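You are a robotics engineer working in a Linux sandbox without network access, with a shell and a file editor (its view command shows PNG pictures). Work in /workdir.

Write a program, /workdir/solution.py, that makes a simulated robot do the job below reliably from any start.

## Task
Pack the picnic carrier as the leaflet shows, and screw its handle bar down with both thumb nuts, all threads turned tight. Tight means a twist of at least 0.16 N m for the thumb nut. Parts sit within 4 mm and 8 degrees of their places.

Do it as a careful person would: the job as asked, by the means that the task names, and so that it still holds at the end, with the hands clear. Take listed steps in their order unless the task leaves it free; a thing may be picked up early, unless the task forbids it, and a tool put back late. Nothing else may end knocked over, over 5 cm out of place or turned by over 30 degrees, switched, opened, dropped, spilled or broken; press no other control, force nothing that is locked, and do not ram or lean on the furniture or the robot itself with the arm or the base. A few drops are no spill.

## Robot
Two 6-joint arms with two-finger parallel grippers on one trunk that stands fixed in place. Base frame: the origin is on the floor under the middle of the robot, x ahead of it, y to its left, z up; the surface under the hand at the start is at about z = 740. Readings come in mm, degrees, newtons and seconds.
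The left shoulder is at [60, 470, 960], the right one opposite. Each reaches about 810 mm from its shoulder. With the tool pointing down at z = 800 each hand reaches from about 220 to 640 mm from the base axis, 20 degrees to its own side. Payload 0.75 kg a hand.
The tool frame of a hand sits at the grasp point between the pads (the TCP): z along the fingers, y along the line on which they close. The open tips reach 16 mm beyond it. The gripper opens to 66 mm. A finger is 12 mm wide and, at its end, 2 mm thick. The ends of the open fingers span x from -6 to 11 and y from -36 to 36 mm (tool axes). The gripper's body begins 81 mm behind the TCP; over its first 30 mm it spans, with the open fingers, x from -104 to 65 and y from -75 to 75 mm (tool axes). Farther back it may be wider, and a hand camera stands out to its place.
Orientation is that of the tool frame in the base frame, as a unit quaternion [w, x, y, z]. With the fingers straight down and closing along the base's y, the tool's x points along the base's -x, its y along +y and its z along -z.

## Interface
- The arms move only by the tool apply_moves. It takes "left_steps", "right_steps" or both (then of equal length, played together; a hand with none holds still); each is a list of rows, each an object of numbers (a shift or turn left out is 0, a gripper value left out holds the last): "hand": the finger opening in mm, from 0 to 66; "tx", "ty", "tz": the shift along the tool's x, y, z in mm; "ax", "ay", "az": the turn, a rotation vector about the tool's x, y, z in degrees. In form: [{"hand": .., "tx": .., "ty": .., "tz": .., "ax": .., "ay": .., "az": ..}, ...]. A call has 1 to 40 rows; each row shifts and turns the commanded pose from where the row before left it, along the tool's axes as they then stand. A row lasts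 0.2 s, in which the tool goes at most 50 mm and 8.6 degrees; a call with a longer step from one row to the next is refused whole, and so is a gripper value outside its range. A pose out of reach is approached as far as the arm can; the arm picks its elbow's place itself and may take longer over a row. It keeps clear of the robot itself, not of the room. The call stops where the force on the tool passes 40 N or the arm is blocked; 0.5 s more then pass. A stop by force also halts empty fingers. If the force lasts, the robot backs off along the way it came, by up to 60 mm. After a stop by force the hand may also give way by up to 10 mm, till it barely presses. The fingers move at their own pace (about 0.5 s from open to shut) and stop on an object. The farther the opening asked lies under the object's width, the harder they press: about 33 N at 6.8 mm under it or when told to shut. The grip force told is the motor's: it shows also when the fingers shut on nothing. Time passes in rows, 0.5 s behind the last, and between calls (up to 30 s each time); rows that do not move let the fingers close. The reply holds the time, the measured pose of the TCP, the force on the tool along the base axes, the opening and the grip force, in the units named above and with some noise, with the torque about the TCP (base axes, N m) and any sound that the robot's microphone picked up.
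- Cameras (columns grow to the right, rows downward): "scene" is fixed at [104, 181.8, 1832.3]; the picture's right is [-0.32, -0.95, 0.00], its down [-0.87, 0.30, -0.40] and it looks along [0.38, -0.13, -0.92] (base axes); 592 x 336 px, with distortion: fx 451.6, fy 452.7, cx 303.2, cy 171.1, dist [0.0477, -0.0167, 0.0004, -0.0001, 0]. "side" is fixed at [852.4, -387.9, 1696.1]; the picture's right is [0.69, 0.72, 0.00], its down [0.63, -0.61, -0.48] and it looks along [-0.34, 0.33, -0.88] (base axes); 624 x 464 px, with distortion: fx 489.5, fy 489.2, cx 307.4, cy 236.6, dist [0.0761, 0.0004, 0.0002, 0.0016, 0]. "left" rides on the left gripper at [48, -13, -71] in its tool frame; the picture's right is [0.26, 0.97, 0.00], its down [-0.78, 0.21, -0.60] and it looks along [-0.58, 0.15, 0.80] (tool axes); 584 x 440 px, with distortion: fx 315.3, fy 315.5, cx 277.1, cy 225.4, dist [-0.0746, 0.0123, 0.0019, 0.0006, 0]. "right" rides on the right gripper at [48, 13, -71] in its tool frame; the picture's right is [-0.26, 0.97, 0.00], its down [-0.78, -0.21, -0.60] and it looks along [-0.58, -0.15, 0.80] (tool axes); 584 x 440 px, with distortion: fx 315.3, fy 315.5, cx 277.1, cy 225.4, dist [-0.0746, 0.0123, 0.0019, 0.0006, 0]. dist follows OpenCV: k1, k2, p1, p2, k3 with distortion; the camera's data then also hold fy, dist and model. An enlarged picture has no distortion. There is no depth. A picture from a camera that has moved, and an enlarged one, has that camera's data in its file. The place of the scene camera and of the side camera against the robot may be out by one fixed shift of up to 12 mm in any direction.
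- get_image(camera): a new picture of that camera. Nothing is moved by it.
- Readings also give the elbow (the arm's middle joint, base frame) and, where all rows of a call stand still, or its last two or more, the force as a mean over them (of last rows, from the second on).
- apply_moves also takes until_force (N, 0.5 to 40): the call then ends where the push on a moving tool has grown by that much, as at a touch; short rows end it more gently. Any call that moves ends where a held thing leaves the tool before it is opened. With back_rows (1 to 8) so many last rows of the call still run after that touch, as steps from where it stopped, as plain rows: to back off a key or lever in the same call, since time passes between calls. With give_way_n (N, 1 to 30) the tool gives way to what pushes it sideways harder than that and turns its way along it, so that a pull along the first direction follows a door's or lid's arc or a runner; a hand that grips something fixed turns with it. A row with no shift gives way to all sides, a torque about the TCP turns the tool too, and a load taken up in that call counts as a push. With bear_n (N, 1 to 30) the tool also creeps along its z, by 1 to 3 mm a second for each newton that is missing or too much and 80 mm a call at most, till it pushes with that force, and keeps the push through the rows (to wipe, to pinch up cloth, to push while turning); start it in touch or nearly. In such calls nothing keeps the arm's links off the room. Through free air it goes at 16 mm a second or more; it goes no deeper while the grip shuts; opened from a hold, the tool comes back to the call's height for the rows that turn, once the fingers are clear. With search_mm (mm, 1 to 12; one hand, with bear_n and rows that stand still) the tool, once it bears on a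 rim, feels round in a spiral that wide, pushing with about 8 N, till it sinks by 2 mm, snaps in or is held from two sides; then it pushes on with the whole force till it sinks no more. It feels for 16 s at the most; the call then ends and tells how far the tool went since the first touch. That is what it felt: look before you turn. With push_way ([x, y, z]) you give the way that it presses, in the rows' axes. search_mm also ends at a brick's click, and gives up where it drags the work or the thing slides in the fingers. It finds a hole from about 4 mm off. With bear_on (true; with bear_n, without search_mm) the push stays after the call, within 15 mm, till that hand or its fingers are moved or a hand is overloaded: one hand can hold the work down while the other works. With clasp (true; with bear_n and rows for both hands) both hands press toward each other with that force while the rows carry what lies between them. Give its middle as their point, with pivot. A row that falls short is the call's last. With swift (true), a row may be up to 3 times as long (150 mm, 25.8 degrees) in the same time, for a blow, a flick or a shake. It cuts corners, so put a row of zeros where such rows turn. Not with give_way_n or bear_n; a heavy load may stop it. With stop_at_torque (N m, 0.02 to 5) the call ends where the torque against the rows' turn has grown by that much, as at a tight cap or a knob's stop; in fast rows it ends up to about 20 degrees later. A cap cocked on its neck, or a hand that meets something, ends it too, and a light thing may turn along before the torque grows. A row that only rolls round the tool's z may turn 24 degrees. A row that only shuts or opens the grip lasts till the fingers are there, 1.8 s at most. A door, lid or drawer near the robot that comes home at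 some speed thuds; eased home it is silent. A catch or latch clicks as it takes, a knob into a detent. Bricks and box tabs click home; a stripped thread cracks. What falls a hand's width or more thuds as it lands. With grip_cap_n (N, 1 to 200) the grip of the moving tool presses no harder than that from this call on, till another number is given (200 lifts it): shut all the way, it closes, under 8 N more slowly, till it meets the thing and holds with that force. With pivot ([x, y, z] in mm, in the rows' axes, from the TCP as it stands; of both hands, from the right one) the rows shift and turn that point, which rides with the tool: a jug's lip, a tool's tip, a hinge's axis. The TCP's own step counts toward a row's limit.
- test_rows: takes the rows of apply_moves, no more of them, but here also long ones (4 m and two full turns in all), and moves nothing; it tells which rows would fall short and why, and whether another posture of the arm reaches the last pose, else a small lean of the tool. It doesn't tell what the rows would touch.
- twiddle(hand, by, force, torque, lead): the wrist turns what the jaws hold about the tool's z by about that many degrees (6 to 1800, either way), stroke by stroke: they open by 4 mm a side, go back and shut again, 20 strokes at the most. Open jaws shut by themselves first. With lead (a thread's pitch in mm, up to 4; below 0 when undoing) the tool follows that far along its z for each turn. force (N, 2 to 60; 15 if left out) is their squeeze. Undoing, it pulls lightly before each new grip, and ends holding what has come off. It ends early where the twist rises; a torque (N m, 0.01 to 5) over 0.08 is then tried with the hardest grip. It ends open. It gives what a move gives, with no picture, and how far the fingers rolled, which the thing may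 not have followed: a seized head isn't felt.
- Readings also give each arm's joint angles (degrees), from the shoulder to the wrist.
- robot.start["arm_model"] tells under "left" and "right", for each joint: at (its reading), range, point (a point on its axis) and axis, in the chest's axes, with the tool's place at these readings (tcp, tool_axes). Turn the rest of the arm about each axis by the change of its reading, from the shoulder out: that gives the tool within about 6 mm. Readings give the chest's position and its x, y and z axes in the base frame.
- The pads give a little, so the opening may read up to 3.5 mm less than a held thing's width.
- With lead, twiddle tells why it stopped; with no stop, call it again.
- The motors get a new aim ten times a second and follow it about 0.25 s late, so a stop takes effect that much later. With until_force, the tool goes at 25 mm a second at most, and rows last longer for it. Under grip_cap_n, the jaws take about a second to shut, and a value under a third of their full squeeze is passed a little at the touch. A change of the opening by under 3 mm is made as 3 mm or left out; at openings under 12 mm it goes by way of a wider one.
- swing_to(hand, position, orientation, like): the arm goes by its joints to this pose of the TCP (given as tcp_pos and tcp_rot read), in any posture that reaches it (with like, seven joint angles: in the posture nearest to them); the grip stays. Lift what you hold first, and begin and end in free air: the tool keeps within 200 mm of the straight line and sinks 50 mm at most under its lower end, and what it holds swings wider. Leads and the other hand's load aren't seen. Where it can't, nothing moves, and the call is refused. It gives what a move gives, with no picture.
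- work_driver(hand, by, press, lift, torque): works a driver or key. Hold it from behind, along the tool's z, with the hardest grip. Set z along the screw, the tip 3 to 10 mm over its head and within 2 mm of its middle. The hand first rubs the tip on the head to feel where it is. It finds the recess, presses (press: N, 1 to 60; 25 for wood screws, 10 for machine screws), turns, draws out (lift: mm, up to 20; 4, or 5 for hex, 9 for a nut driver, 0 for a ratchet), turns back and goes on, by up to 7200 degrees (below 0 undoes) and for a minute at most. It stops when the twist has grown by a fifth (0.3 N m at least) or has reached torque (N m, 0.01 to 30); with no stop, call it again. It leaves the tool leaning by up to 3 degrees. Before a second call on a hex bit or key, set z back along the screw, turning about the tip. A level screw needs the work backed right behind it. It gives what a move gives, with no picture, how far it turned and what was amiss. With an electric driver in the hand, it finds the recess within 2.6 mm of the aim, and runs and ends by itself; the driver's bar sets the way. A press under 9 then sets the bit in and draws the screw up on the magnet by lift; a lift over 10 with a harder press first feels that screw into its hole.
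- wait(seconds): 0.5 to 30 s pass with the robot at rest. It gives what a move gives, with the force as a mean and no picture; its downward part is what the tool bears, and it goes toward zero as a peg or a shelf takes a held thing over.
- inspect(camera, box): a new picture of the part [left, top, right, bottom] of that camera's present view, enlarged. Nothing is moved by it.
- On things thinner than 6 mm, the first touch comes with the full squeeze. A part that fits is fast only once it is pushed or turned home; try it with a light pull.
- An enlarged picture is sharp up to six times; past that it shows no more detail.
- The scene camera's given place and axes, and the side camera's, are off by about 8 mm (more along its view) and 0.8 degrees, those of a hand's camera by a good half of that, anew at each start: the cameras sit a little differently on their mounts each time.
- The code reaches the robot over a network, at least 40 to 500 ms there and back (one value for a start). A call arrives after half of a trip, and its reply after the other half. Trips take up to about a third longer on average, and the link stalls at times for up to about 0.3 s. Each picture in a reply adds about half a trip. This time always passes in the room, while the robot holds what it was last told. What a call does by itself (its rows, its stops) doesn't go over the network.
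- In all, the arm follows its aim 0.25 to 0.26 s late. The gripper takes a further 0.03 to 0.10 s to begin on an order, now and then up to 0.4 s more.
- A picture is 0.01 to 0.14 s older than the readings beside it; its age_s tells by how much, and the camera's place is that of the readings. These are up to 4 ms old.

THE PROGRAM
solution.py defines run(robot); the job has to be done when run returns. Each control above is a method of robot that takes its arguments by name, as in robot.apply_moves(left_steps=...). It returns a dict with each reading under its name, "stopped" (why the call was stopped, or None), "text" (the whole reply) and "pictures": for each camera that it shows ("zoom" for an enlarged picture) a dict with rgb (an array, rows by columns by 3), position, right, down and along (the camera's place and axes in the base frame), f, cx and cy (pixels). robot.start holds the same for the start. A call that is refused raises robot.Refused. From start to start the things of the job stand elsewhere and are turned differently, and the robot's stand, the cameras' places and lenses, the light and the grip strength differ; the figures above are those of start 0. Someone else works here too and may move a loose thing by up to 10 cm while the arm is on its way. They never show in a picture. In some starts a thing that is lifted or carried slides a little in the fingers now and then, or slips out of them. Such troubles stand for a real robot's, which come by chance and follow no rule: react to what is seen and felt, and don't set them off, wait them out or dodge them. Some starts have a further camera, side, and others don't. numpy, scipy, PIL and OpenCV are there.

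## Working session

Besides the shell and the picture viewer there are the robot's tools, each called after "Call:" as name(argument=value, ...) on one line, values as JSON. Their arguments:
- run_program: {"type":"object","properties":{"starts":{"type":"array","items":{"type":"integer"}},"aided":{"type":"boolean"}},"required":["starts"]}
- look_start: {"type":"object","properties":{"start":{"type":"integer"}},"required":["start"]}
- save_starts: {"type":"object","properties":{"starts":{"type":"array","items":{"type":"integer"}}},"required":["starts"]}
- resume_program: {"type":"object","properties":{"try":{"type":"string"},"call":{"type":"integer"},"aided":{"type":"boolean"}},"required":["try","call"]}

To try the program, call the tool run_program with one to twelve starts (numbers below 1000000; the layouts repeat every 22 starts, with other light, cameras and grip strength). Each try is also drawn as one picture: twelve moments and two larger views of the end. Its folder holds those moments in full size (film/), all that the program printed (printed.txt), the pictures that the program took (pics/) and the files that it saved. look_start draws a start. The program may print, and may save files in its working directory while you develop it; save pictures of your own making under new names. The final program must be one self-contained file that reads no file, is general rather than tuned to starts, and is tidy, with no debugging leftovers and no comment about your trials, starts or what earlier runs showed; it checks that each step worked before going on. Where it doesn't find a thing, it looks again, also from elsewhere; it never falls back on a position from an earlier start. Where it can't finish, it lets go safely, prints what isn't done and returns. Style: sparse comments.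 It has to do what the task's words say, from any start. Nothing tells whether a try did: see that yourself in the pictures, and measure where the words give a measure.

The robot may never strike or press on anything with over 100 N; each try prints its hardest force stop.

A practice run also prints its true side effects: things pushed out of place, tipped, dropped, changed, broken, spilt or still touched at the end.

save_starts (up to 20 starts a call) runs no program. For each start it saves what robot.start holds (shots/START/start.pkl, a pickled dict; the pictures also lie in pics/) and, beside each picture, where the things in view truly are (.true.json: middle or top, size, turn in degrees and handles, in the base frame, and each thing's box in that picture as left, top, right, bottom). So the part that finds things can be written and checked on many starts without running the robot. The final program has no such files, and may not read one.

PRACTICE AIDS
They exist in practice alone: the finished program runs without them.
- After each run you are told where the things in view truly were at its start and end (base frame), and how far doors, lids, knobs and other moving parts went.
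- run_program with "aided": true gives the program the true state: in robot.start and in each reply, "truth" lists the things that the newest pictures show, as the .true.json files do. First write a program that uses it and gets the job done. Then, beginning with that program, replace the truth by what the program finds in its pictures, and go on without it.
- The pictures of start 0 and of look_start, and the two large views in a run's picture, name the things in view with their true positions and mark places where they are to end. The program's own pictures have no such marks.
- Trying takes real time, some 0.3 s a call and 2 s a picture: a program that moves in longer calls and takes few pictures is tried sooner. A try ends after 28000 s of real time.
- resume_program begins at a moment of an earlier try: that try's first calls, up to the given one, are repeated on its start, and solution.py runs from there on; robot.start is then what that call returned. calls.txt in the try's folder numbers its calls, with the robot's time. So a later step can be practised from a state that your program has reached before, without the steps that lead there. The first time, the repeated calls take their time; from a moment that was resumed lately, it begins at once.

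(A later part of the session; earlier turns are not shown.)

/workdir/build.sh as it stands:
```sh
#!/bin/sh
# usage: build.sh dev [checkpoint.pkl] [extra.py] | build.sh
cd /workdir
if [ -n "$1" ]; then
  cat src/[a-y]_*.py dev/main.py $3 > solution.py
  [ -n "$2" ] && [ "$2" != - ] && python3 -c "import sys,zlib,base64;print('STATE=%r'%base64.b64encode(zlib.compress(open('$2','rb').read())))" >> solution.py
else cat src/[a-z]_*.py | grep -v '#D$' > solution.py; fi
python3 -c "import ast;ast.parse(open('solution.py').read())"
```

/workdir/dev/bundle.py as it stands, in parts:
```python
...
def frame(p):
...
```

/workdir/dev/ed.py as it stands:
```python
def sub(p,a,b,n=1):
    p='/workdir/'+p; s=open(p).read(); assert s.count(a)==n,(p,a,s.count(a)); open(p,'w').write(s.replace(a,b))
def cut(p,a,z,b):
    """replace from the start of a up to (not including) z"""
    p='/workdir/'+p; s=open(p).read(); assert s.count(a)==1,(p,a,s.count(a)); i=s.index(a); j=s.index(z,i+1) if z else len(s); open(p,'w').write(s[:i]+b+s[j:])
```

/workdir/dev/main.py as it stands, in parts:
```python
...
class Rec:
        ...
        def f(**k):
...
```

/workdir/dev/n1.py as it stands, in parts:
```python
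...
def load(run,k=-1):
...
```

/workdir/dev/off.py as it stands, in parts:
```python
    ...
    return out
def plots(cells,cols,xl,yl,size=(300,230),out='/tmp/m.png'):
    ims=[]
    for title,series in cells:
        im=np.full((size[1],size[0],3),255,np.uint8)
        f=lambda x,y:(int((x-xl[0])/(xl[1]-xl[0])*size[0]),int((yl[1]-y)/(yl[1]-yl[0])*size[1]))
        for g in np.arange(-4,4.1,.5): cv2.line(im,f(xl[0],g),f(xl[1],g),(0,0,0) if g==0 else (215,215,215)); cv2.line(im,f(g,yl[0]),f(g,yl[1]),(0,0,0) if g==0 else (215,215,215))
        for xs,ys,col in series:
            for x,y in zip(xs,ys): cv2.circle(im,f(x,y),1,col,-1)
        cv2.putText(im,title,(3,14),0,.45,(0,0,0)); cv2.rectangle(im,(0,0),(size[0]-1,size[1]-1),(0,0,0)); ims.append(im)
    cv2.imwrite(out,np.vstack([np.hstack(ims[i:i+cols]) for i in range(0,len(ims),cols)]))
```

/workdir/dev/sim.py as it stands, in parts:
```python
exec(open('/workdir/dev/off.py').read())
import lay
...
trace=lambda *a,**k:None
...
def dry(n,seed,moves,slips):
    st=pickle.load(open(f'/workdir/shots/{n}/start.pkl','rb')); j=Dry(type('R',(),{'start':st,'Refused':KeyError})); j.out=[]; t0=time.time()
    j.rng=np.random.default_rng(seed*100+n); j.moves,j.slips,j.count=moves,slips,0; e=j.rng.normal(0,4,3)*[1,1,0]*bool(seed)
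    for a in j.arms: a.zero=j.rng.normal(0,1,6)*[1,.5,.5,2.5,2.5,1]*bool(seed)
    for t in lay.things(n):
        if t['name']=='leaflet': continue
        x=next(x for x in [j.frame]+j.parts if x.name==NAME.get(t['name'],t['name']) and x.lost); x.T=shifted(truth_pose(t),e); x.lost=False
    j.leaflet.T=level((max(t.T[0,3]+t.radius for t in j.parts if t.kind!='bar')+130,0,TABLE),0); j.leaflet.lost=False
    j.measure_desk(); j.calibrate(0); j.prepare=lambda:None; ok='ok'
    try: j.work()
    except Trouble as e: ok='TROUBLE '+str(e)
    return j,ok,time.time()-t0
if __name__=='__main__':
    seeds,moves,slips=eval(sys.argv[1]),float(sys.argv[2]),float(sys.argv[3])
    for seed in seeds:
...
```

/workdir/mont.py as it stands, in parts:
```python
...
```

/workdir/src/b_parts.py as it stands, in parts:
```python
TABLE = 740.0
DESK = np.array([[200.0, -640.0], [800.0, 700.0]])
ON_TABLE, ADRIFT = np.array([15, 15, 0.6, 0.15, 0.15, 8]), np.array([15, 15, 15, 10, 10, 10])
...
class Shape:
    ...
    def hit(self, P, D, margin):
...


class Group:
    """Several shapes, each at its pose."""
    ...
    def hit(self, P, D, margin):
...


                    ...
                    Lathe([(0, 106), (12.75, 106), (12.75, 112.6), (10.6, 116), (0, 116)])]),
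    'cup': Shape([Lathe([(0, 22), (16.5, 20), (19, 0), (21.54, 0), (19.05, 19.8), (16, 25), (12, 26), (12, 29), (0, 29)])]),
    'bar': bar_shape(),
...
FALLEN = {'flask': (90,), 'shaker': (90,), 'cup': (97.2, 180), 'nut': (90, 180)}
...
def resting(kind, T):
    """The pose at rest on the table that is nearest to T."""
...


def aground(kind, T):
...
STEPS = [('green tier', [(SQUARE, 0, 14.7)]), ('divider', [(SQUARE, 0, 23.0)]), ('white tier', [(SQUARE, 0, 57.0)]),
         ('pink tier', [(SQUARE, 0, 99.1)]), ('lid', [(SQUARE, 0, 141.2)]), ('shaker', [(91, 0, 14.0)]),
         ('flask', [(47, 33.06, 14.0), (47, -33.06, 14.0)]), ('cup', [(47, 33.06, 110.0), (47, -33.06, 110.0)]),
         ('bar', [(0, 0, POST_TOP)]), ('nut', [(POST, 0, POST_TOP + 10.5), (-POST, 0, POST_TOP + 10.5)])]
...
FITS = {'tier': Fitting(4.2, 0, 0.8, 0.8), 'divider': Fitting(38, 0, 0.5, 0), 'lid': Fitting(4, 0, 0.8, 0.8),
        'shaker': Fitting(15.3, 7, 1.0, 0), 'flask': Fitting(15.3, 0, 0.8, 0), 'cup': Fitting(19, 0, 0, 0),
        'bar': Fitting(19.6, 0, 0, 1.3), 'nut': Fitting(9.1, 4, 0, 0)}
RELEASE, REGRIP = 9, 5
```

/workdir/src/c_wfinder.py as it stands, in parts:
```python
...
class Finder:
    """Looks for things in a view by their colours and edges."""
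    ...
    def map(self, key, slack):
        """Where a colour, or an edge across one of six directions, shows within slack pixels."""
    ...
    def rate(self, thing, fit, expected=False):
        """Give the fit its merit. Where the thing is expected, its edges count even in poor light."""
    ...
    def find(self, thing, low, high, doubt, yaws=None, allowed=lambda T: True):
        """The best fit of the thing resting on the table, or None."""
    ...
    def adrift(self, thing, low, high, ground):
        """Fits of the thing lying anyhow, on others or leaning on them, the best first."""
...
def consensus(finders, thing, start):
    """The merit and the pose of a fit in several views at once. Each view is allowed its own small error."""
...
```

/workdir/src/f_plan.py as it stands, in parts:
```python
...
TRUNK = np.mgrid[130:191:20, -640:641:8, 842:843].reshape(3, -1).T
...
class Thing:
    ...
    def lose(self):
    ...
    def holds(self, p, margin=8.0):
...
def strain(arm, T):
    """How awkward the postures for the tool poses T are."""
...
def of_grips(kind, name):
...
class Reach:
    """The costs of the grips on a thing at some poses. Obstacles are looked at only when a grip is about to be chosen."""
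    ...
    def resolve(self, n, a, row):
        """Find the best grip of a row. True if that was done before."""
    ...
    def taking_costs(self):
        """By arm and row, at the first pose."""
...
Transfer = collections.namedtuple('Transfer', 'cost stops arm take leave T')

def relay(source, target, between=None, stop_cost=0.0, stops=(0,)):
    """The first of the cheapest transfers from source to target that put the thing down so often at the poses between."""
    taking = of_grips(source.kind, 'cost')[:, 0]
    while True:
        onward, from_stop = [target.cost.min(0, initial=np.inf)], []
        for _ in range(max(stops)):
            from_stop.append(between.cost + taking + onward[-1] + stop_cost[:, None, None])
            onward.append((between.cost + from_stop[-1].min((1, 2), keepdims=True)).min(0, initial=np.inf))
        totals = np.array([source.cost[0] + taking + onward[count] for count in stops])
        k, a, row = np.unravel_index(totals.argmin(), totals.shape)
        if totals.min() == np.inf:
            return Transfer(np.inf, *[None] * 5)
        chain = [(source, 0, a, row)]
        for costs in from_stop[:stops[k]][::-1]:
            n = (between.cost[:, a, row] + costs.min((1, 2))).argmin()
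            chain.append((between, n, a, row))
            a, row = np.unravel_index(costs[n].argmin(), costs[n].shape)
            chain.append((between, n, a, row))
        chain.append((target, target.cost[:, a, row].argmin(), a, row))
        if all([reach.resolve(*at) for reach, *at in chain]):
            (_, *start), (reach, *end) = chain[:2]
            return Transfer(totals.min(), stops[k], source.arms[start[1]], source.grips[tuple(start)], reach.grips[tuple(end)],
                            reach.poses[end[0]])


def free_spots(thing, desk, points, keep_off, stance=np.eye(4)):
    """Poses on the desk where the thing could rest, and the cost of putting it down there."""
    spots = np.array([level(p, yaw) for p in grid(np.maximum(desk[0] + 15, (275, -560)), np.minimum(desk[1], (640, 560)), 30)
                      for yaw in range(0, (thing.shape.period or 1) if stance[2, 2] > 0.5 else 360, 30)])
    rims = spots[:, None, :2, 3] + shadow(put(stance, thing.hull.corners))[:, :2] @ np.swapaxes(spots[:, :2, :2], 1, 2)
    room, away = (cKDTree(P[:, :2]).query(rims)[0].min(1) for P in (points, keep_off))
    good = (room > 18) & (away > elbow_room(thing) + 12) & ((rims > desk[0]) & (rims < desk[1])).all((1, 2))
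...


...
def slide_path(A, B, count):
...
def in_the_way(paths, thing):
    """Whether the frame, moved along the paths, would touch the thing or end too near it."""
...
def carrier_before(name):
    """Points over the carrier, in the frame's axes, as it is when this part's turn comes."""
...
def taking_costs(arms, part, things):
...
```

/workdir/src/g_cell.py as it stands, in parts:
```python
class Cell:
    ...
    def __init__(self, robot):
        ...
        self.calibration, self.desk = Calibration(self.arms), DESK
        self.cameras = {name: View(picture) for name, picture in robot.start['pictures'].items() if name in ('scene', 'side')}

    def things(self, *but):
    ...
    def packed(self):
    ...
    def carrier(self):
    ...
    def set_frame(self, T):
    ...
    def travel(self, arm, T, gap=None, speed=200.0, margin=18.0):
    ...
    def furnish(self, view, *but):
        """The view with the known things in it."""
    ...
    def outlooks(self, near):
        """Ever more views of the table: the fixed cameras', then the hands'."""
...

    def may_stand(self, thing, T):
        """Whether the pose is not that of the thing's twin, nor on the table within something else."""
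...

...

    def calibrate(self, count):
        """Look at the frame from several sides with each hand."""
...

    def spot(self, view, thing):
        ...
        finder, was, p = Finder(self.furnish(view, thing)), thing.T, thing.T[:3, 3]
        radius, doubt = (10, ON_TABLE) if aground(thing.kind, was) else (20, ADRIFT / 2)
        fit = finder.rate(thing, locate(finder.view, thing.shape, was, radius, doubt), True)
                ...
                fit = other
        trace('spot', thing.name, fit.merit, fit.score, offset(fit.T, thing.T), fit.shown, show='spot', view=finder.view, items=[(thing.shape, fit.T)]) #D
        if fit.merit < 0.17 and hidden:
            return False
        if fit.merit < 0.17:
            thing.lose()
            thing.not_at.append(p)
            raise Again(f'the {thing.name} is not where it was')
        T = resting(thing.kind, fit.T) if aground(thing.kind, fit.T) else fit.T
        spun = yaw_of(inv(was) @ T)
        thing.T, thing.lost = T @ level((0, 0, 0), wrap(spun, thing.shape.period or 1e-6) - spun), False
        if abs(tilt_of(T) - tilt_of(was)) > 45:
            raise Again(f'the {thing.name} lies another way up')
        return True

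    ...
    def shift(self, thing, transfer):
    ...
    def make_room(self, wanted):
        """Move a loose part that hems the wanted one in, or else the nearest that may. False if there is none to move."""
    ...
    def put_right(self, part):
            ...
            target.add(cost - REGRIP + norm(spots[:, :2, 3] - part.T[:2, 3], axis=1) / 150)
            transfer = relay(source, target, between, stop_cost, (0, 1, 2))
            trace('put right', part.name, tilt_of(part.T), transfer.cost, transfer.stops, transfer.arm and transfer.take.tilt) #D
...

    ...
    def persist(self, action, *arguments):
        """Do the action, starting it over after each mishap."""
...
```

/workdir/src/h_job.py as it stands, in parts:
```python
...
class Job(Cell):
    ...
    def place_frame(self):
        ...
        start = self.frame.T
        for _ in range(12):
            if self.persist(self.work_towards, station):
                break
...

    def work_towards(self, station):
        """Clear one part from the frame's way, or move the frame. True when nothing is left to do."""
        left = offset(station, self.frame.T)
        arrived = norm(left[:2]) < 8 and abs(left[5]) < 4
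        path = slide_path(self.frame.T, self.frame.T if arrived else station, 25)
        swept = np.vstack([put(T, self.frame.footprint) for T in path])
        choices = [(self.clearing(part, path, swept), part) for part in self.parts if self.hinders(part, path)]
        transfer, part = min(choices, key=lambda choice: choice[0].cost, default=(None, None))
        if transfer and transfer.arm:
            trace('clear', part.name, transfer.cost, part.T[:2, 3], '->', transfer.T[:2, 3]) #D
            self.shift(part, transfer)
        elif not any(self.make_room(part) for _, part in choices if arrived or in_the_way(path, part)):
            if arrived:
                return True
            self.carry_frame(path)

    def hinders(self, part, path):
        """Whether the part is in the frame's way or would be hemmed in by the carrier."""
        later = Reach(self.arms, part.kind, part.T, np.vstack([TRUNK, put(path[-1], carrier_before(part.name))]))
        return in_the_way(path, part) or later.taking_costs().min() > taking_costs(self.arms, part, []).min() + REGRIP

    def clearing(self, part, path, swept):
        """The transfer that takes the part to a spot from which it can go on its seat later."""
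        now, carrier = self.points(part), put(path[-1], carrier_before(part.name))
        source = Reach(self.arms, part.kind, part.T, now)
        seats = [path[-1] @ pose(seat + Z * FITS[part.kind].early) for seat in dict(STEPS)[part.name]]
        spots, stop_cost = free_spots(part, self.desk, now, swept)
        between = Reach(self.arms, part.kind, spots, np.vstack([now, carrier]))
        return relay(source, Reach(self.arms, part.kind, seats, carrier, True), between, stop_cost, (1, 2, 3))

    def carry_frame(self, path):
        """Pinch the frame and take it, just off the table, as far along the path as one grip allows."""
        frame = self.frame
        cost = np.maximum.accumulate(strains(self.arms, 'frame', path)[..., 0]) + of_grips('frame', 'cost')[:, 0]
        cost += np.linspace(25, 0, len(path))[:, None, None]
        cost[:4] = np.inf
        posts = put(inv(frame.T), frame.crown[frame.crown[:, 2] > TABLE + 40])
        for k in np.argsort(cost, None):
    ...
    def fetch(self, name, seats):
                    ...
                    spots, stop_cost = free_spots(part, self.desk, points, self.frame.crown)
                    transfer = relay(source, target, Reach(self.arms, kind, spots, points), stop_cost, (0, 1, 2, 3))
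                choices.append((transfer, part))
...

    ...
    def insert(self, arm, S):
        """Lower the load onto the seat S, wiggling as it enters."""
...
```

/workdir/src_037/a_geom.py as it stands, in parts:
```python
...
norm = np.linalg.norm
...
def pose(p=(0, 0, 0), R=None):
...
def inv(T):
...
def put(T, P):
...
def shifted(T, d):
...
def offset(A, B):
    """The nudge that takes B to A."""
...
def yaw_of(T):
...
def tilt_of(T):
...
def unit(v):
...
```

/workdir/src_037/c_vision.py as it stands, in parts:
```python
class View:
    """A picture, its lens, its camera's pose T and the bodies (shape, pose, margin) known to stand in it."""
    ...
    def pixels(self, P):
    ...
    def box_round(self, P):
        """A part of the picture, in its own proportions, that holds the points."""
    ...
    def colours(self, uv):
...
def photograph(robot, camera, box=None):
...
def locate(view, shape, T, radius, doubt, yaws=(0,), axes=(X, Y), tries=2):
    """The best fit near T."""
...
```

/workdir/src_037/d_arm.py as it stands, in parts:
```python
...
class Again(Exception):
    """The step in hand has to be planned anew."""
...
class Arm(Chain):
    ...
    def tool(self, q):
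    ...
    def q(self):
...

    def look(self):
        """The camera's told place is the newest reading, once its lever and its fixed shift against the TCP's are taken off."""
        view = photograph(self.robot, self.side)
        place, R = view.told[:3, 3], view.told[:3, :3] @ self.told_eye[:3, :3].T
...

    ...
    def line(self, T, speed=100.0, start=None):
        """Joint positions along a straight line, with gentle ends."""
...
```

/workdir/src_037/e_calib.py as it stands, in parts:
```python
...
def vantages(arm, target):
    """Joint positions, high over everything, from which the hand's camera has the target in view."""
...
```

```bash
cd /workdir && pkill -f dev/sim.py; cat /tmp/s0.txt /tmp/s1.txt | grep -v " ok"; python3 - <<'E'
import sys; sys.path.insert(0,'dev')
from ed import *
sub('src/b_parts.py',"(0, 22), (16.5, 20), (19, 0), (21.54, 0)","(0, 20), (14, 20), (18.5, 0), (21.54, 0)")
sub('src/d_arm.py','''    def look(self):
        """The camera's told place is the newest reading, once its lever and its fixed shift against the TCP's are taken off."""
        view = photograph(self.robot, self.side)''','''    def look(self, box=None):
        """The camera's told place is the newest reading, once its lever and its fixed shift against the TCP's are taken off."""
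        view = photograph(self.robot, self.side, box)''')
p='src/g_cell.py'
cut(p,'''    def may_stand(self''','''    def calibrate(self''','''    def close_views(self, thing, T):
        """Enlarged hand views of the thing at T, from three sides."""
        middle, views = put(T, Z * thing.height / 2), []
        arm = self.arms[int(middle[1] < 0)]
        tools = arm.tool(vantages(arm, middle))
        ways = unit((tools @ arm.eye)[:, :3, 3] - middle)
        others = Group([(other.shape, other.T) for other in self.things(thing) if not other.lost])
        cost = strain(arm, tools) / 20 + 0.5 * (others.hit(middle + 0 * ways, ways, 3) < np.inf)
        apart = np.full(len(ways), 0.7)
        for _ in range(min(3, len(ways))):
            k = (apart - cost).argmax()
            apart = np.minimum(apart, norm(ways - ways[k], axis=1))
            self.travel(arm, tools[k], 66)
            views.append(arm.look(arm.look().box_round(middle + np.r_[np.eye(3), -np.eye(3)] * (thing.radius + 60))))
        return views

    def is_twin(self, thing, T):
        middle = Z * thing.height / 2
        return any(norm(put(other.T, middle) - put(T, middle)) < other.radius + 8
                   for other in self.things(thing) if other.name == thing.name and not other.lost)

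    def may_stand(self, thing, T):
        """Whether the pose is new: not that of the thing's twin, not found empty before, not on the table within something else."""
        if self.is_twin(thing, T) or any(norm(T[:3, 3] - p) < 12 for p in thing.not_at):
            return False
        foot = np.r_[put(T, Z * thing.height / 2)[:2], TABLE + 8]
        return not (aground(thing.kind, T) and any(other.holds(foot) for other in self.things(thing) if not other.lost))

    def ground(self, thing, spots):
        """The heights at which the thing would be held up over the spots."""
        points, reach = self.points(thing), 0.6 * min(thing.radius, 77)
        return [points[near, 2].max(initial=TABLE) for near in cKDTree(points[:, :2]).query_ball_point(spots[:, :2], reach)]

    def on_table(self, finder, thing, area, doubt, yaws=None):
        """The thing's best fit on the table, or None."""
        fit = finder.find(thing, *area, doubt, yaws, lambda T: self.may_stand(thing, resting(thing.kind, T)))
        if fit:
            eye, T = finder.view.T[:3, 3], resting(thing.kind, fit.T)
            ray = fit.T[:3, 3] - eye
            fit.T = pose(eye + ray * (T[2, 3] - eye[2]) / ray[2], T[:3, :3])
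        return fit

    def study(self, thing, T):
        """The merit and the pose of the thing near T, as close views agree on it."""
        finders, p, starts = [Finder(self.furnish(view, thing)) for view in self.close_views(thing, T)], T[:3, 3], [T]
        for finder in finders:
            for fit in finder.adrift(thing, p - 50, p + 50, functools.partial(self.ground, thing))[:4]:
                starts += [shifted(fit.T, k * unit(fit.T[:3, 3] - finder.view.T[:3, 3])) for k in (-15, 0, 15)]
        fits = [consensus(finders, thing, start) for start in starts]
        merit, T = max((fit for fit in fits if not self.is_twin(thing, fit[1])), key=lambda fit: fit[0], default=(0, T))
        for finder in finders: trace('  study', thing.name, merit, T[:3, 3], tilt_of(T), show='study', view=finder.view, items=[(thing.shape, T)]) #D
        return merit, resting(thing.kind, T) if aground(thing.kind, T) else T

    def track_down(self, finder, thing, fit):
        """The merit and the pose of a part that may have dropped, given its best fit on the table."""
        if fit and fit.merit > 0.5 and thing.kind not in FALLEN:
            return fit.merit, fit.T
        p = thing.T[:3, 3]
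        others = finder.adrift(thing, p - 140, p + 140, functools.partial(self.ground, thing))
        fits = [fit] * bool(fit) + [other for other in others if other.merit > 0.2 and self.may_stand(thing, other.T)][:1]
        trace('  leads', [(round(float(f.merit), 2), f.T[:3, 3].round().tolist(), round(tilt_of(f.T))) for f in fits]) #D
        for lead in sorted(fits, key=lambda lead: -lead.merit):
            if self.may_stand(thing, lead.T):
                merit, T = self.study(thing, lead.T)
                if merit > 0.2:
                    return 1.0, T
                thing.not_at.append(lead.T[:3, 3])
        return 0, None

    def seek(self, finder, view, thing):
        """The merit and the pose of the thing's best likeness in the view."""
        finder.view = self.furnish(view, thing, *self.packed() * (thing is self.frame))
        doubt = np.array([15, 15, 6, 0.5, 0.5, 6])
        if thing is self.frame and self.packed():
            fit = max((locate(finder.view, self.carrier(), shifted(thing.T, (x, y, 0)), 50, doubt, range(-28, 29, 4))
                       for x in (-70, 0, 70) for y in (-70, 0, 70)), key=lambda fit: fit.score * (fit.count > 200))
            return fit.score * (fit.score > 0.4 and fit.count > 200), resting('frame', fit.T)
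        if thing is self.leaflet:
            fit = self.on_table(finder, thing, ((640, -400), (950, 400)), doubt, range(-12, 13, 3))
        else:
            fit = self.on_table(finder, thing, np.clip(self.desk + [[-110], [110]], *DESK), doubt)
        trace('search', thing.name, fit and fit.merit, fit and fit.T[:3, 3], fit and tilt_of(fit.T)) #D
        if thing.shaken and thing in self.parts:
            return self.track_down(finder, thing, fit)
        return (fit.merit, fit.T) if fit else (0, None)

    def search(self, wanted):
        """Find the lost ones of these things. A doubtful likeness counts only when no view shows a better one."""
        missing = sorted((thing for thing in wanted if thing.lost), key=lambda thing: (thing.kind == 'shaker', -thing.radius))
        near = np.r_[next((thing.T[:2, 3] for thing in missing if thing.T is not None), (450, 0)), TABLE]
        doubtful = []
        for view in self.outlooks(near) if missing else ():
            finder = Finder(view)
            for thing in (thing for thing in missing if thing.lost):
                merit, T = self.seek(finder, view, thing)
                if merit > 0.32:
                    thing.T, thing.lost = T, False
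                elif merit:
                    doubtful.append((merit, thing, T))
            trace('searched', show='search', view=view, items=[(t.shape, t.T) for t in self.things() if not t.lost]) #D
            if not any(thing.lost for thing in missing):
                break
        for _, thing, T in sorted(doubtful, key=lambda sighting: -sighting[0]):
            if thing.lost and self.may_stand(thing, T):
                thing.T, thing.lost = T, False
        self.set_frame(self.frame.T)
        for thing in (thing for thing in missing if thing.lost):
            mishap, thing.not_at = Again if thing.not_at else Trouble, []
            raise mishap(f'the {thing.name} is nowhere to be seen')

''')
cut(p,'''        radius, doubt = (10, ON_TABLE) if''','''        trace('spot', thing.name''','''        radius, doubt = (10, ON_TABLE) if aground(thing.kind, was) else (5, ADRIFT / 8)
        fit = finder.rate(thing, locate(finder.view, thing.shape, was, radius, doubt), True)
        hidden = fit.shown < 0.3
        if fit.merit < 0.45 and not hidden:
            other = self.on_table(finder, thing, (p - 125, p + 125), ON_TABLE)
            if other and other.merit > fit.merit and (other.score > fit.score or fit.merit < 0.17):
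                fit = other
''')
cut(p,'''        if fit.merit < 0.17:
            thing.lose()''','''        T = resting(thing.kind, fit.T) if aground''','''        if fit.merit < 0.17 or abs(tilt_of(fit.T) - tilt_of(was)) > 10:
            thing.lose()
            raise Again(f'the {thing.name} is not as it was')
''')
sub(p,'''        if abs(tilt_of(T) - tilt_of(was)) > 45:
            raise Again(f'the {thing.name} lies another way up')
''','')
E
grep -n "not_at\|likeness(\|find_adrift" src/*.py | cut -c1-170
```

```text
3 1 18s 13 TROUBLE no grip takes the nut where it is FRAME[399.  20.]-105 MOVED divider [ 625. -308.] SLIP white tier [444. 256.] tilt 0 0
14 1 32s 18 TROUBLE no grip takes the nut where it is FRAME[380. -20.]-75 MOVED lid [431. 275.] SLIP cup [ 530. -257.] tilt 97 12
19 1 35s 13 TROUBLE no grip takes the cup where it is FRAME[ 360. -100.]-75 MOVED divider [ 467. -294.] SLIP cup [ 456. -168.] tilt 0 0
src/c_wfinder.py:45:    def likeness(self, colour, rgb):
src/c_wfinder.py:58:                agree.append(self.likeness(colour, self.view.colours(self.view.pixels(P)[None])[0]).mean())
src/c_wfinder.py:66:                merit = self.likeness(key, rgb)
src/f_plan.py:27:        self.hull, self.lost, self.shaken, self.not_at = Block(self.shape.corners), T is None, False, []
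src/g_cell.py:126:        if self.is_twin(thing, T) or any(norm(T[:3, 3] - p) < 12 for p in thing.not_at):
src/g_cell.py:169:                thing.not_at.append(lead.T[:3, 3])
src/g_cell.py:210:            mishap, thing.not_at = Again if thing.not_at else Trouble, []
src/g_cell.py:332:        arm.load, thing.grip, thing.not_at = thing, grip, []
```

```bash
cd /workdir && python3 - <<'E'
import sys; sys.path.insert(0,'dev')
from ed import *
sub('src/g_cell.py','''        if fit and fit.merit > 0.5 and thing.kind not in FALLEN:
            return fit.merit, fit.T
''','')
E
timeout 280 python3 dev/sim.py [1] 0.08 0.08 '[3,14]' v & timeout 280 python3 dev/sim.py [1] 0.08 0.08 '[19]' v; wait
```

```text
3 1 17s 13 TROUBLE no grip takes the nut where it is FRAME[399.  20.]-105 green:l0 MOVED divider [ 625. -308.] divid:r20 white:l0 SLIP white tier [444. 256.] tilt 0 0 white:l0 pink :l0 lid:l0 shake:r14 flask:r0 flask:r0 cup:r0 cup:r0 bar:r25 nut:r0
19 1 20s 13 TROUBLE no grip takes the cup where it is flask:r0v cup:r0v lid:l0v FRAME[ 360. -100.]-75 green:l10 MOVED divider [ 467. -294.] divid:r0 white:l10 pink :l10 lid:l10 shake:r14 flask:r0 flask:r10 cup:r0 cup:r0 SLIP cup [ 456. -168.] tilt 0 0
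14 1 27s 18 TROUBLE no grip takes the nut where it is nut:r0v flask:r10v FRAME[380. -20.]-75 green:l10 divid:r0 white:l10 pink :l0 MOVED lid [431. 275.] lid:l0 shake:r14 flask:r0 flask:r0 cup:r0 cup:r30v cup:r0 SLIP cup [ 530. -257.] tilt 97 12 cup:r90v cup:r42v cup:r0 bar:r10 nut:r0
```

```bash
cd /workdir && cat > dev/n5.py <<'E'
exec(open('/workdir/dev/sim.py').read().rsplit("\nif __name__",1)[0])
for a in sys.argv[3:]:
    n,seed=map(int,a.split(','))
    j,ok,t=dry(n,seed,float(sys.argv[1]),float(sys.argv[2])); name=j.todo[0]; print(n,seed,ok,j.frame.T[:2,3],yaw_of(j.frame.T),'zeros',j.arms[0].zero,j.arms[1].zero)
    for p in [p for p in j.parts if p.seat is None and (p.name==name or tilt_of(p.T)>5)]:
        print(' ',p.name,p.T[:3,3],f'{tilt_of(p.T):.0f}','in frame',put(inv(j.frame.T),p.T[:3,3]),'free',taking_costs(j.arms,p,[]).min(1),'all',taking_costs(j.arms,p,j.things()).min(1),'carrier',taking_costs(j.arms,p,[j.frame]+j.packed()).min(1),'leaflet',taking_costs(j.arms,p,[j.leaflet]).min(1))
    k=name.split()[-1]
    for seat in dict(STEPS)[name]: print('  seat',Reach(j.arms,k,j.frame.T@pose(seat+Z*FITS[k].early),j.points(),True).taking_costs().min(1))
E
timeout 280 python3 dev/n5.py .08 .08 3,1 14,1 & timeout 280 python3 dev/n5.py .08 .08 19,1; wait
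```

```text
19 1 TROUBLE no grip takes the cup where it is [ 360. -100.] -75.00000000000003 zeros [-0.23  0.07  0.12  1.97 -0.49  0.72] [-1.4   0.05 -0.04 -2.07 -0.81 -1.38]
  cup [ 455.55 -168.37  740.  ] 0 in frame [90.77 74.6   0.  ] free [inf  0.] all [inf inf] carrier [inf inf] leaflet [inf  0.]
  seat [inf  3.]
  seat [inf  0.]
3 1 TROUBLE no grip takes the nut where it is [399.42  20.  ] -105.00000000000001 zeros [-1.2   0.54 -0.78 -1.78 -1.52 -2.11] [ 0.85 -0.78 -0.65 -1.41  1.86 -0.81]
  nut [ 641.41 -136.12  740.  ] 0 in frame [ 88.17 274.16   0.  ] free [ inf 2.38] all [ inf 2.38] carrier [ inf 2.38] leaflet [ inf 2.38]
  seat [inf  3.]
  seat [0.4 inf]
14 1 TROUBLE no grip takes the nut where it is [380. -20.] -75.00000000000001 zeros [ 0.88  0.6   0.1  -0.95  0.36 -0.26] [-0.66 -0.21  0.06  2.13  1.04 -0.8 ]
  nut [ 655.59 -253.15  740.  ] 0 in frame [296.53 205.86   0.  ] free [ inf 1.06] all [ inf 1.06] carrier [ inf 1.06] leaflet [ inf 1.06]
  seat [inf 1.2]
  seat [0.4 inf]
```

```bash
cd /workdir && cat > dev/n6.py <<'E'
exec(open('/workdir/dev/sim.py').read().rsplit("\nif __name__",1)[0])
for a in sys.argv[3:]:
    n,seed=map(int,a.split(','))
    j,ok,t=dry(n,seed,float(sys.argv[1]),float(sys.argv[2])); p=[p for p in j.parts if p.seat is None][0]; pts=j.points(p)
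    spots,cost=free_spots(p,j.desk,pts,j.frame.crown); R=Reach(j.arms,'nut',spots,pts); print(n,ok,j.desk.tolist(),len(spots), [q.seat[:3,3] for q in j.parts if q.kind=='nut' and q.seat is not None])
    both=np.argwhere((R.cost.min(2)<np.inf).all(1)).ravel()
    for k in both:
        free=R.cost[k].min(1).copy()
        for a,row in np.ndindex(R.cost.shape[1:]): R.resolve(k,a,row)
        print('  ',spots[k,:2,3],free,R.cost[k].min(1),R.cost[k].argmin(1))
E
timeout 280 python3 dev/n6.py .08 .08 3,1 > /tmp/a.txt & timeout 280 python3 dev/n6.py .08 .08 14,1 > /tmp/b.txt; wait; cut -c1-200 /tmp/a.txt | head -40;  cut -c1-200 /tmp/b.txt | head -3
```

```text
3 TROUBLE no grip takes the nut where it is [[304.416742823227, -475.44778226316924], [893.5961430978217, 549.9845790393551]] 301 [array([119.3,   0. , 182.9])]
   [ 319.42 -190.45] [0.55 0.  ] [inf  0.] [0 0]
   [ 319.42 -160.45] [0.71 0.  ] [ inf 0.14] [0 1]
   [319.42 169.55] [0.   0.74] [0.18  inf] [1 0]
   [319.42 199.55] [0.   6.35] [ 0. inf] [0 0]
   [ 349.42 -190.45] [4.7 0. ] [inf  0.] [0 0]
   [ 349.42 -160.45] [0.59 0.  ] [ inf 0.39] [0 3]
   [ 379.42 -160.45] [0.49 0.  ] [ inf 0.25] [0 3]
   [ 409.42 -160.45] [3.12 0.  ] [ inf 0.06] [0 1]
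   [ 499.42 -100.45] [5.09 0.  ] [ inf 0.02] [0 2]
   [499.42 -70.45] [0.51 0.  ] [ inf 0.27] [0 3]
   [499.42 -40.45] [0.25 0.  ] [ inf 0.74] [0 5]
   [529.42 -70.45] [2.81 0.01] [ inf 0.07] [0 4]
   [529.42 -40.45] [0.52 0.08] [ inf 0.67] [0 5]
   [529.42 -10.45] [0.15 0.  ] [ inf 1.31] [0 7]
   [529.42  19.55] [0.   0.51] [inf inf] [0 0]
   [529.42  49.55] [0.   0.76] [inf inf] [0 0]
   [529.42  79.55] [0.   6.92] [2.32  inf] [7 0]
   [559.42 -40.45] [0.73 0.02] [ inf 0.04] [0 6]
   [559.42 -10.45] [0.49 0.55] [inf 1.1] [0 7]
   [559.42  19.55] [0.19 0.74] [inf 3.8] [0 8]
   [589.42 -10.45] [0.79 0.82] [ inf 0.94] [0 8]
14 TROUBLE no grip takes the nut where it is [[267.5240928478607, -464.51572373060884], [861.7749581842834, 480.7772497715039]] 295 [array([119.3,   0. , 182.9])]
   [ 282.52 -209.52] [1.07 0.  ] [inf  0.] [0 0]
   [ 282.52 -179.52] [0.71 0.  ] [inf  0.] [0 0]
```

```bash
cd /workdir && cat > dev/n7.py <<'E'
exec(open('/workdir/dev/off.py').read())
ims=[]
for n in (0,3,4,7,12,14,19,31):
    st=pickle.load(open(f'/workdir/shots/{n}/start.pkl','rb')); v=View(st['pictures']['scene'])
    P=np.mgrid[1000:100:-3,800:-800:-5,740:741].transpose(1,2,3,0)[:,:,0]; im=v.colours(v.pixels(P))[...,::-1].clip(0,255).astype(np.uint8).copy()
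    for x in (200,275,800): cv2.line(im,(0,(1000-x)//3),(320,(1000-x)//3),(0,255,255))
    cv2.putText(im,str(n),(3,14),0,.5,(0,255,255)); ims.append(im)
cv2.imwrite('/tmp/m.png',np.vstack([np.hstack(ims[:4]),np.hstack(ims[4:])]))
E
python3 dev/n7.py
```

```text
(no output)
```

View /tmp/m.png

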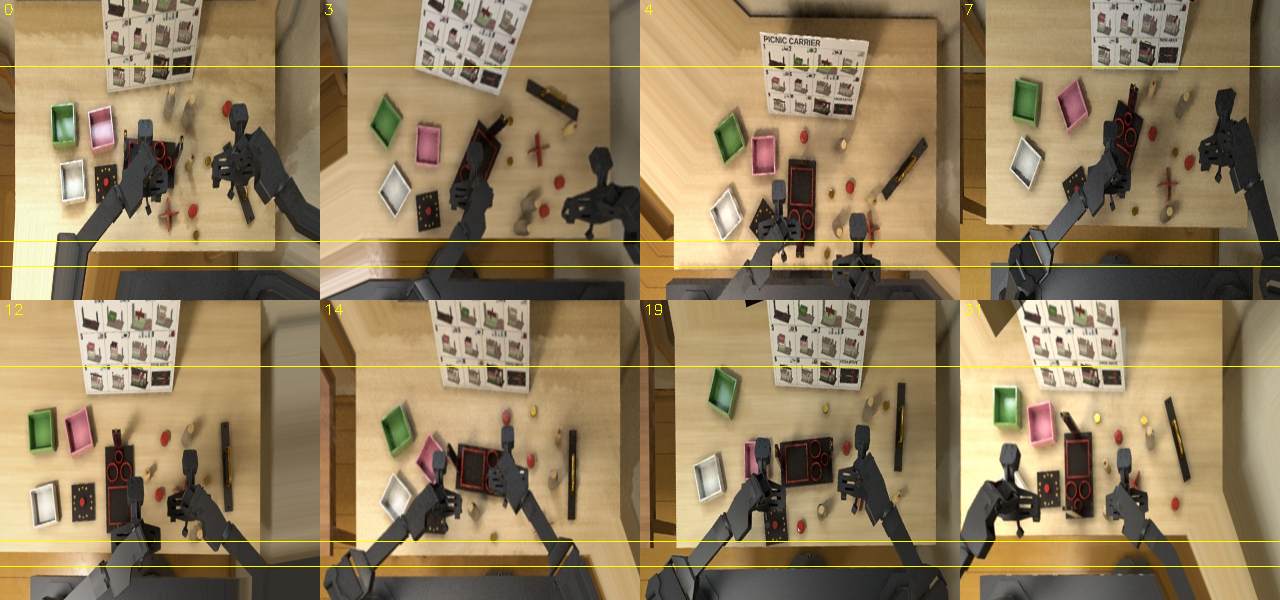

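```bash
cd /workdir && python3 - <<'E'
import sys; sys.path.insert(0,'dev')
from ed import *
p='src/h_job.py'
cut(p,'''    def work_towards(self''','''    def carry_frame''','''    def work_towards(self, station):
        """Clear one part, or move the frame. True when nothing is left to do."""
        left = offset(station, self.frame.T)
        arrived = norm(left[:2]) < 8 and abs(left[5]) < 4
        path = slide_path(self.frame.T, self.frame.T if arrived else station, 25)
        choices = [choice for name, seats in STEPS for choice in self.clearings(name, seats, path)]
        transfer, part = min(choices, key=lambda choice: choice[0].cost, default=(None, None))
        if transfer and transfer.arm:
            trace('clear', part.name, transfer.cost, part.T[:2, 3], '->', transfer.T[:2, 3]) #D
            self.shift(part, transfer)
            return False
        for _, part in choices:
            hemmed = taking_costs(self.arms, part, self.things()).min() == np.inf
            if hemmed and (arrived or in_the_way(path, part)) and self.make_room(part):
                return False
        if not arrived:
            self.carry_frame(path)
        return arrived

    def clearings(self, name, seats, path):
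        """Transfers for the parts of this name that are in the frame's way, or from where the packed carrier bars their way."""
        parts = [part for part in self.parts if part.name == name]
        kind, carrier = parts[0].kind, np.vstack([TRUNK, put(path[-1], carrier_before(name))])
        swept = np.vstack([put(T, self.frame.footprint) for T in path])
        targets = [Reach(self.arms, kind, path[-1] @ pose(seat + Z * FITS[kind].early), carrier, True) for seat in seats]
        direct = {(part, target): relay(Reach(self.arms, kind, part.T, carrier), target).cost for part in parts for target in targets}
        order = min(itertools.permutations(parts), key=lambda order: sum(min(direct[pair], 30) for pair in zip(order, targets)))
        for part, target in zip(order, targets):
            cost, now = np.inf if in_the_way(path, part) else direct[part, target], self.points(part)
            if cost > target.cost.min() + REGRIP + 3:
                spots, stop_cost = free_spots(part, self.desk, now, swept)
                early, late = (Reach(self.arms, kind, spots, points) for points in (now, np.vstack([now, carrier])))
                transfer = relay(Reach(self.arms, kind, part.T, now), target, [late, early, early], stop_cost, 1)
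                if transfer.cost + 3 <= cost:
                    yield transfer, part

''')
sub(p,"for _ in range(12):\n            if self.persist(self.work_towards","for _ in range(16):\n            if self.persist(self.work_towards")
sub(p,"relay(source, target, Reach(self.arms, kind, spots, points), stop_cost, (0, 1, 2, 3))","relay(source, target, [Reach(self.arms, kind, spots, points)] * 3, stop_cost)")
sub('src/g_cell.py',"relay(source, target, between, stop_cost, (0, 1, 2))","relay(source, target, [between] * 2, stop_cost)")
cut('src/f_plan.py','def relay(','def free_spots','''def relay(source, target, betweens=(), stop_cost=0.0, least=0):
    """The first of the cheapest transfers from source to target. The thing may stop at the poses between, the last stop's first."""
    taking = of_grips(source.kind, 'cost')[:, 0]
    while True:
        onward, from_stop = [target.cost.min(0, initial=np.inf)], []
        for between in betweens:
            from_stop.append(between.cost + taking + onward[-1] + stop_cost[:, None, None])
            onward.append((between.cost + from_stop[-1].min((1, 2), keepdims=True)).min(0, initial=np.inf))
        totals = source.cost[0] + taking + np.array(onward)
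        totals[:least] = np.inf
        stops, a, row = np.unravel_index(totals.argmin(), totals.shape)
        if totals.min() == np.inf:
            return Transfer(np.inf, *[None] * 5)
        chain = [(source, 0, a, row)]
        for between, costs in list(zip(betweens, from_stop))[:stops][::-1]:
            n = (between.cost[:, a, row] + costs.min((1, 2))).argmin()
            chain.append((between, n, a, row))
            a, row = np.unravel_index(costs[n].argmin(), costs[n].shape)
            chain.append((between, n, a, row))
        chain.append((target, target.cost[:, a, row].argmin(), a, row))
        if all([reach.resolve(*at) for reach, *at in chain]):
            (_, *start), (reach, *end) = chain[:2]
            return Transfer(totals.min(), stops, source.arms[start[1]], source.grips[tuple(start)], reach.grips[tuple(end)],
                            reach.poses[end[0]])


''')
E
timeout 280 python3 dev/sim.py [1] 0 0 '[3,14,0]' v & timeout 280 python3 dev/sim.py [1] 0 0 '[19,4,2]' v; wait
```

```text
3 1 14s 15 ok nut:r30v nut:l0v FRAME[399.  20.]-105 green:l0 divid:r20 white:l0 pink :l0 lid:l0 shake:r14 flask:r0 flask:r0 cup:r0 cup:r0 bar:r25 nut:l0 nut:r0
19 1 24s 18 ok flask:r0v cup:r0v lid:l0v nut:r10v nut:r30v FRAME[ 360. -100.]-75 green:l10 divid:r0 white:l10 pink :l10 lid:l10 shake:r14 flask:r0 flask:r10 cup:r0 cup:r0 bar:r0 nut:r0 nut:r0
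14 1 17s 17 ok flask:r10v nut:l10v nut:r20v FRAME[380. -20.]-75 green:l10 divid:r0 white:l10 pink :l0 lid:l0 shake:r14 flask:r0 flask:r0 cup:r0 cup:r30v cup:r0 bar:r10 nut:l0 nut:r0
4 1 18s 16 ok nut:r0v nut:r10v FRAME[360. -20.]150 cup:r42v green:l0 divid:r0 white:l0 pink :l10 lid:l20 shake:r14 flask:r0 flask:r10 cup:r0 cup:r0 bar:r0 nut:r0 nut:r0
0 1 18s 17 ok divid:l0v nut:r42v flask:r54v FRAME[340.  20.]-90 green:l0 divid:l0 white:l0 pink :l0 lid:l0 shake:r14 flask:r0 flask:r30v flask:r0 cup:r10 cup:r10 bar:r10 nut:r0 nut:l0
2 1 16s 17 ok nut:r0v nut:r0v divid:r0v cup:r42v FRAME[ 400. -100.]-30 green:l10 divid:r0 white:l10 pink :l10 lid:l20 shake:r14 flask:r0 flask:r0 cup:r0 cup:r0 bar:r0 nut:r0 nut:r0
```

```bash
cd /workdir && ./build.sh dev - dev/drop3.py && (nohup timeout 3000 python3 dev/sim.py 'range(1,6)' 0.08 0.08 'range(0,10)' > /tmp/s0.txt 2>&1 &  nohup timeout 3000 python3 dev/sim.py 'range(1,6)' 0.08 0.08 'range(10,20)' > /tmp/s1.txt 2>&1 &) ; sleep 2
```

```text
(no output)
```

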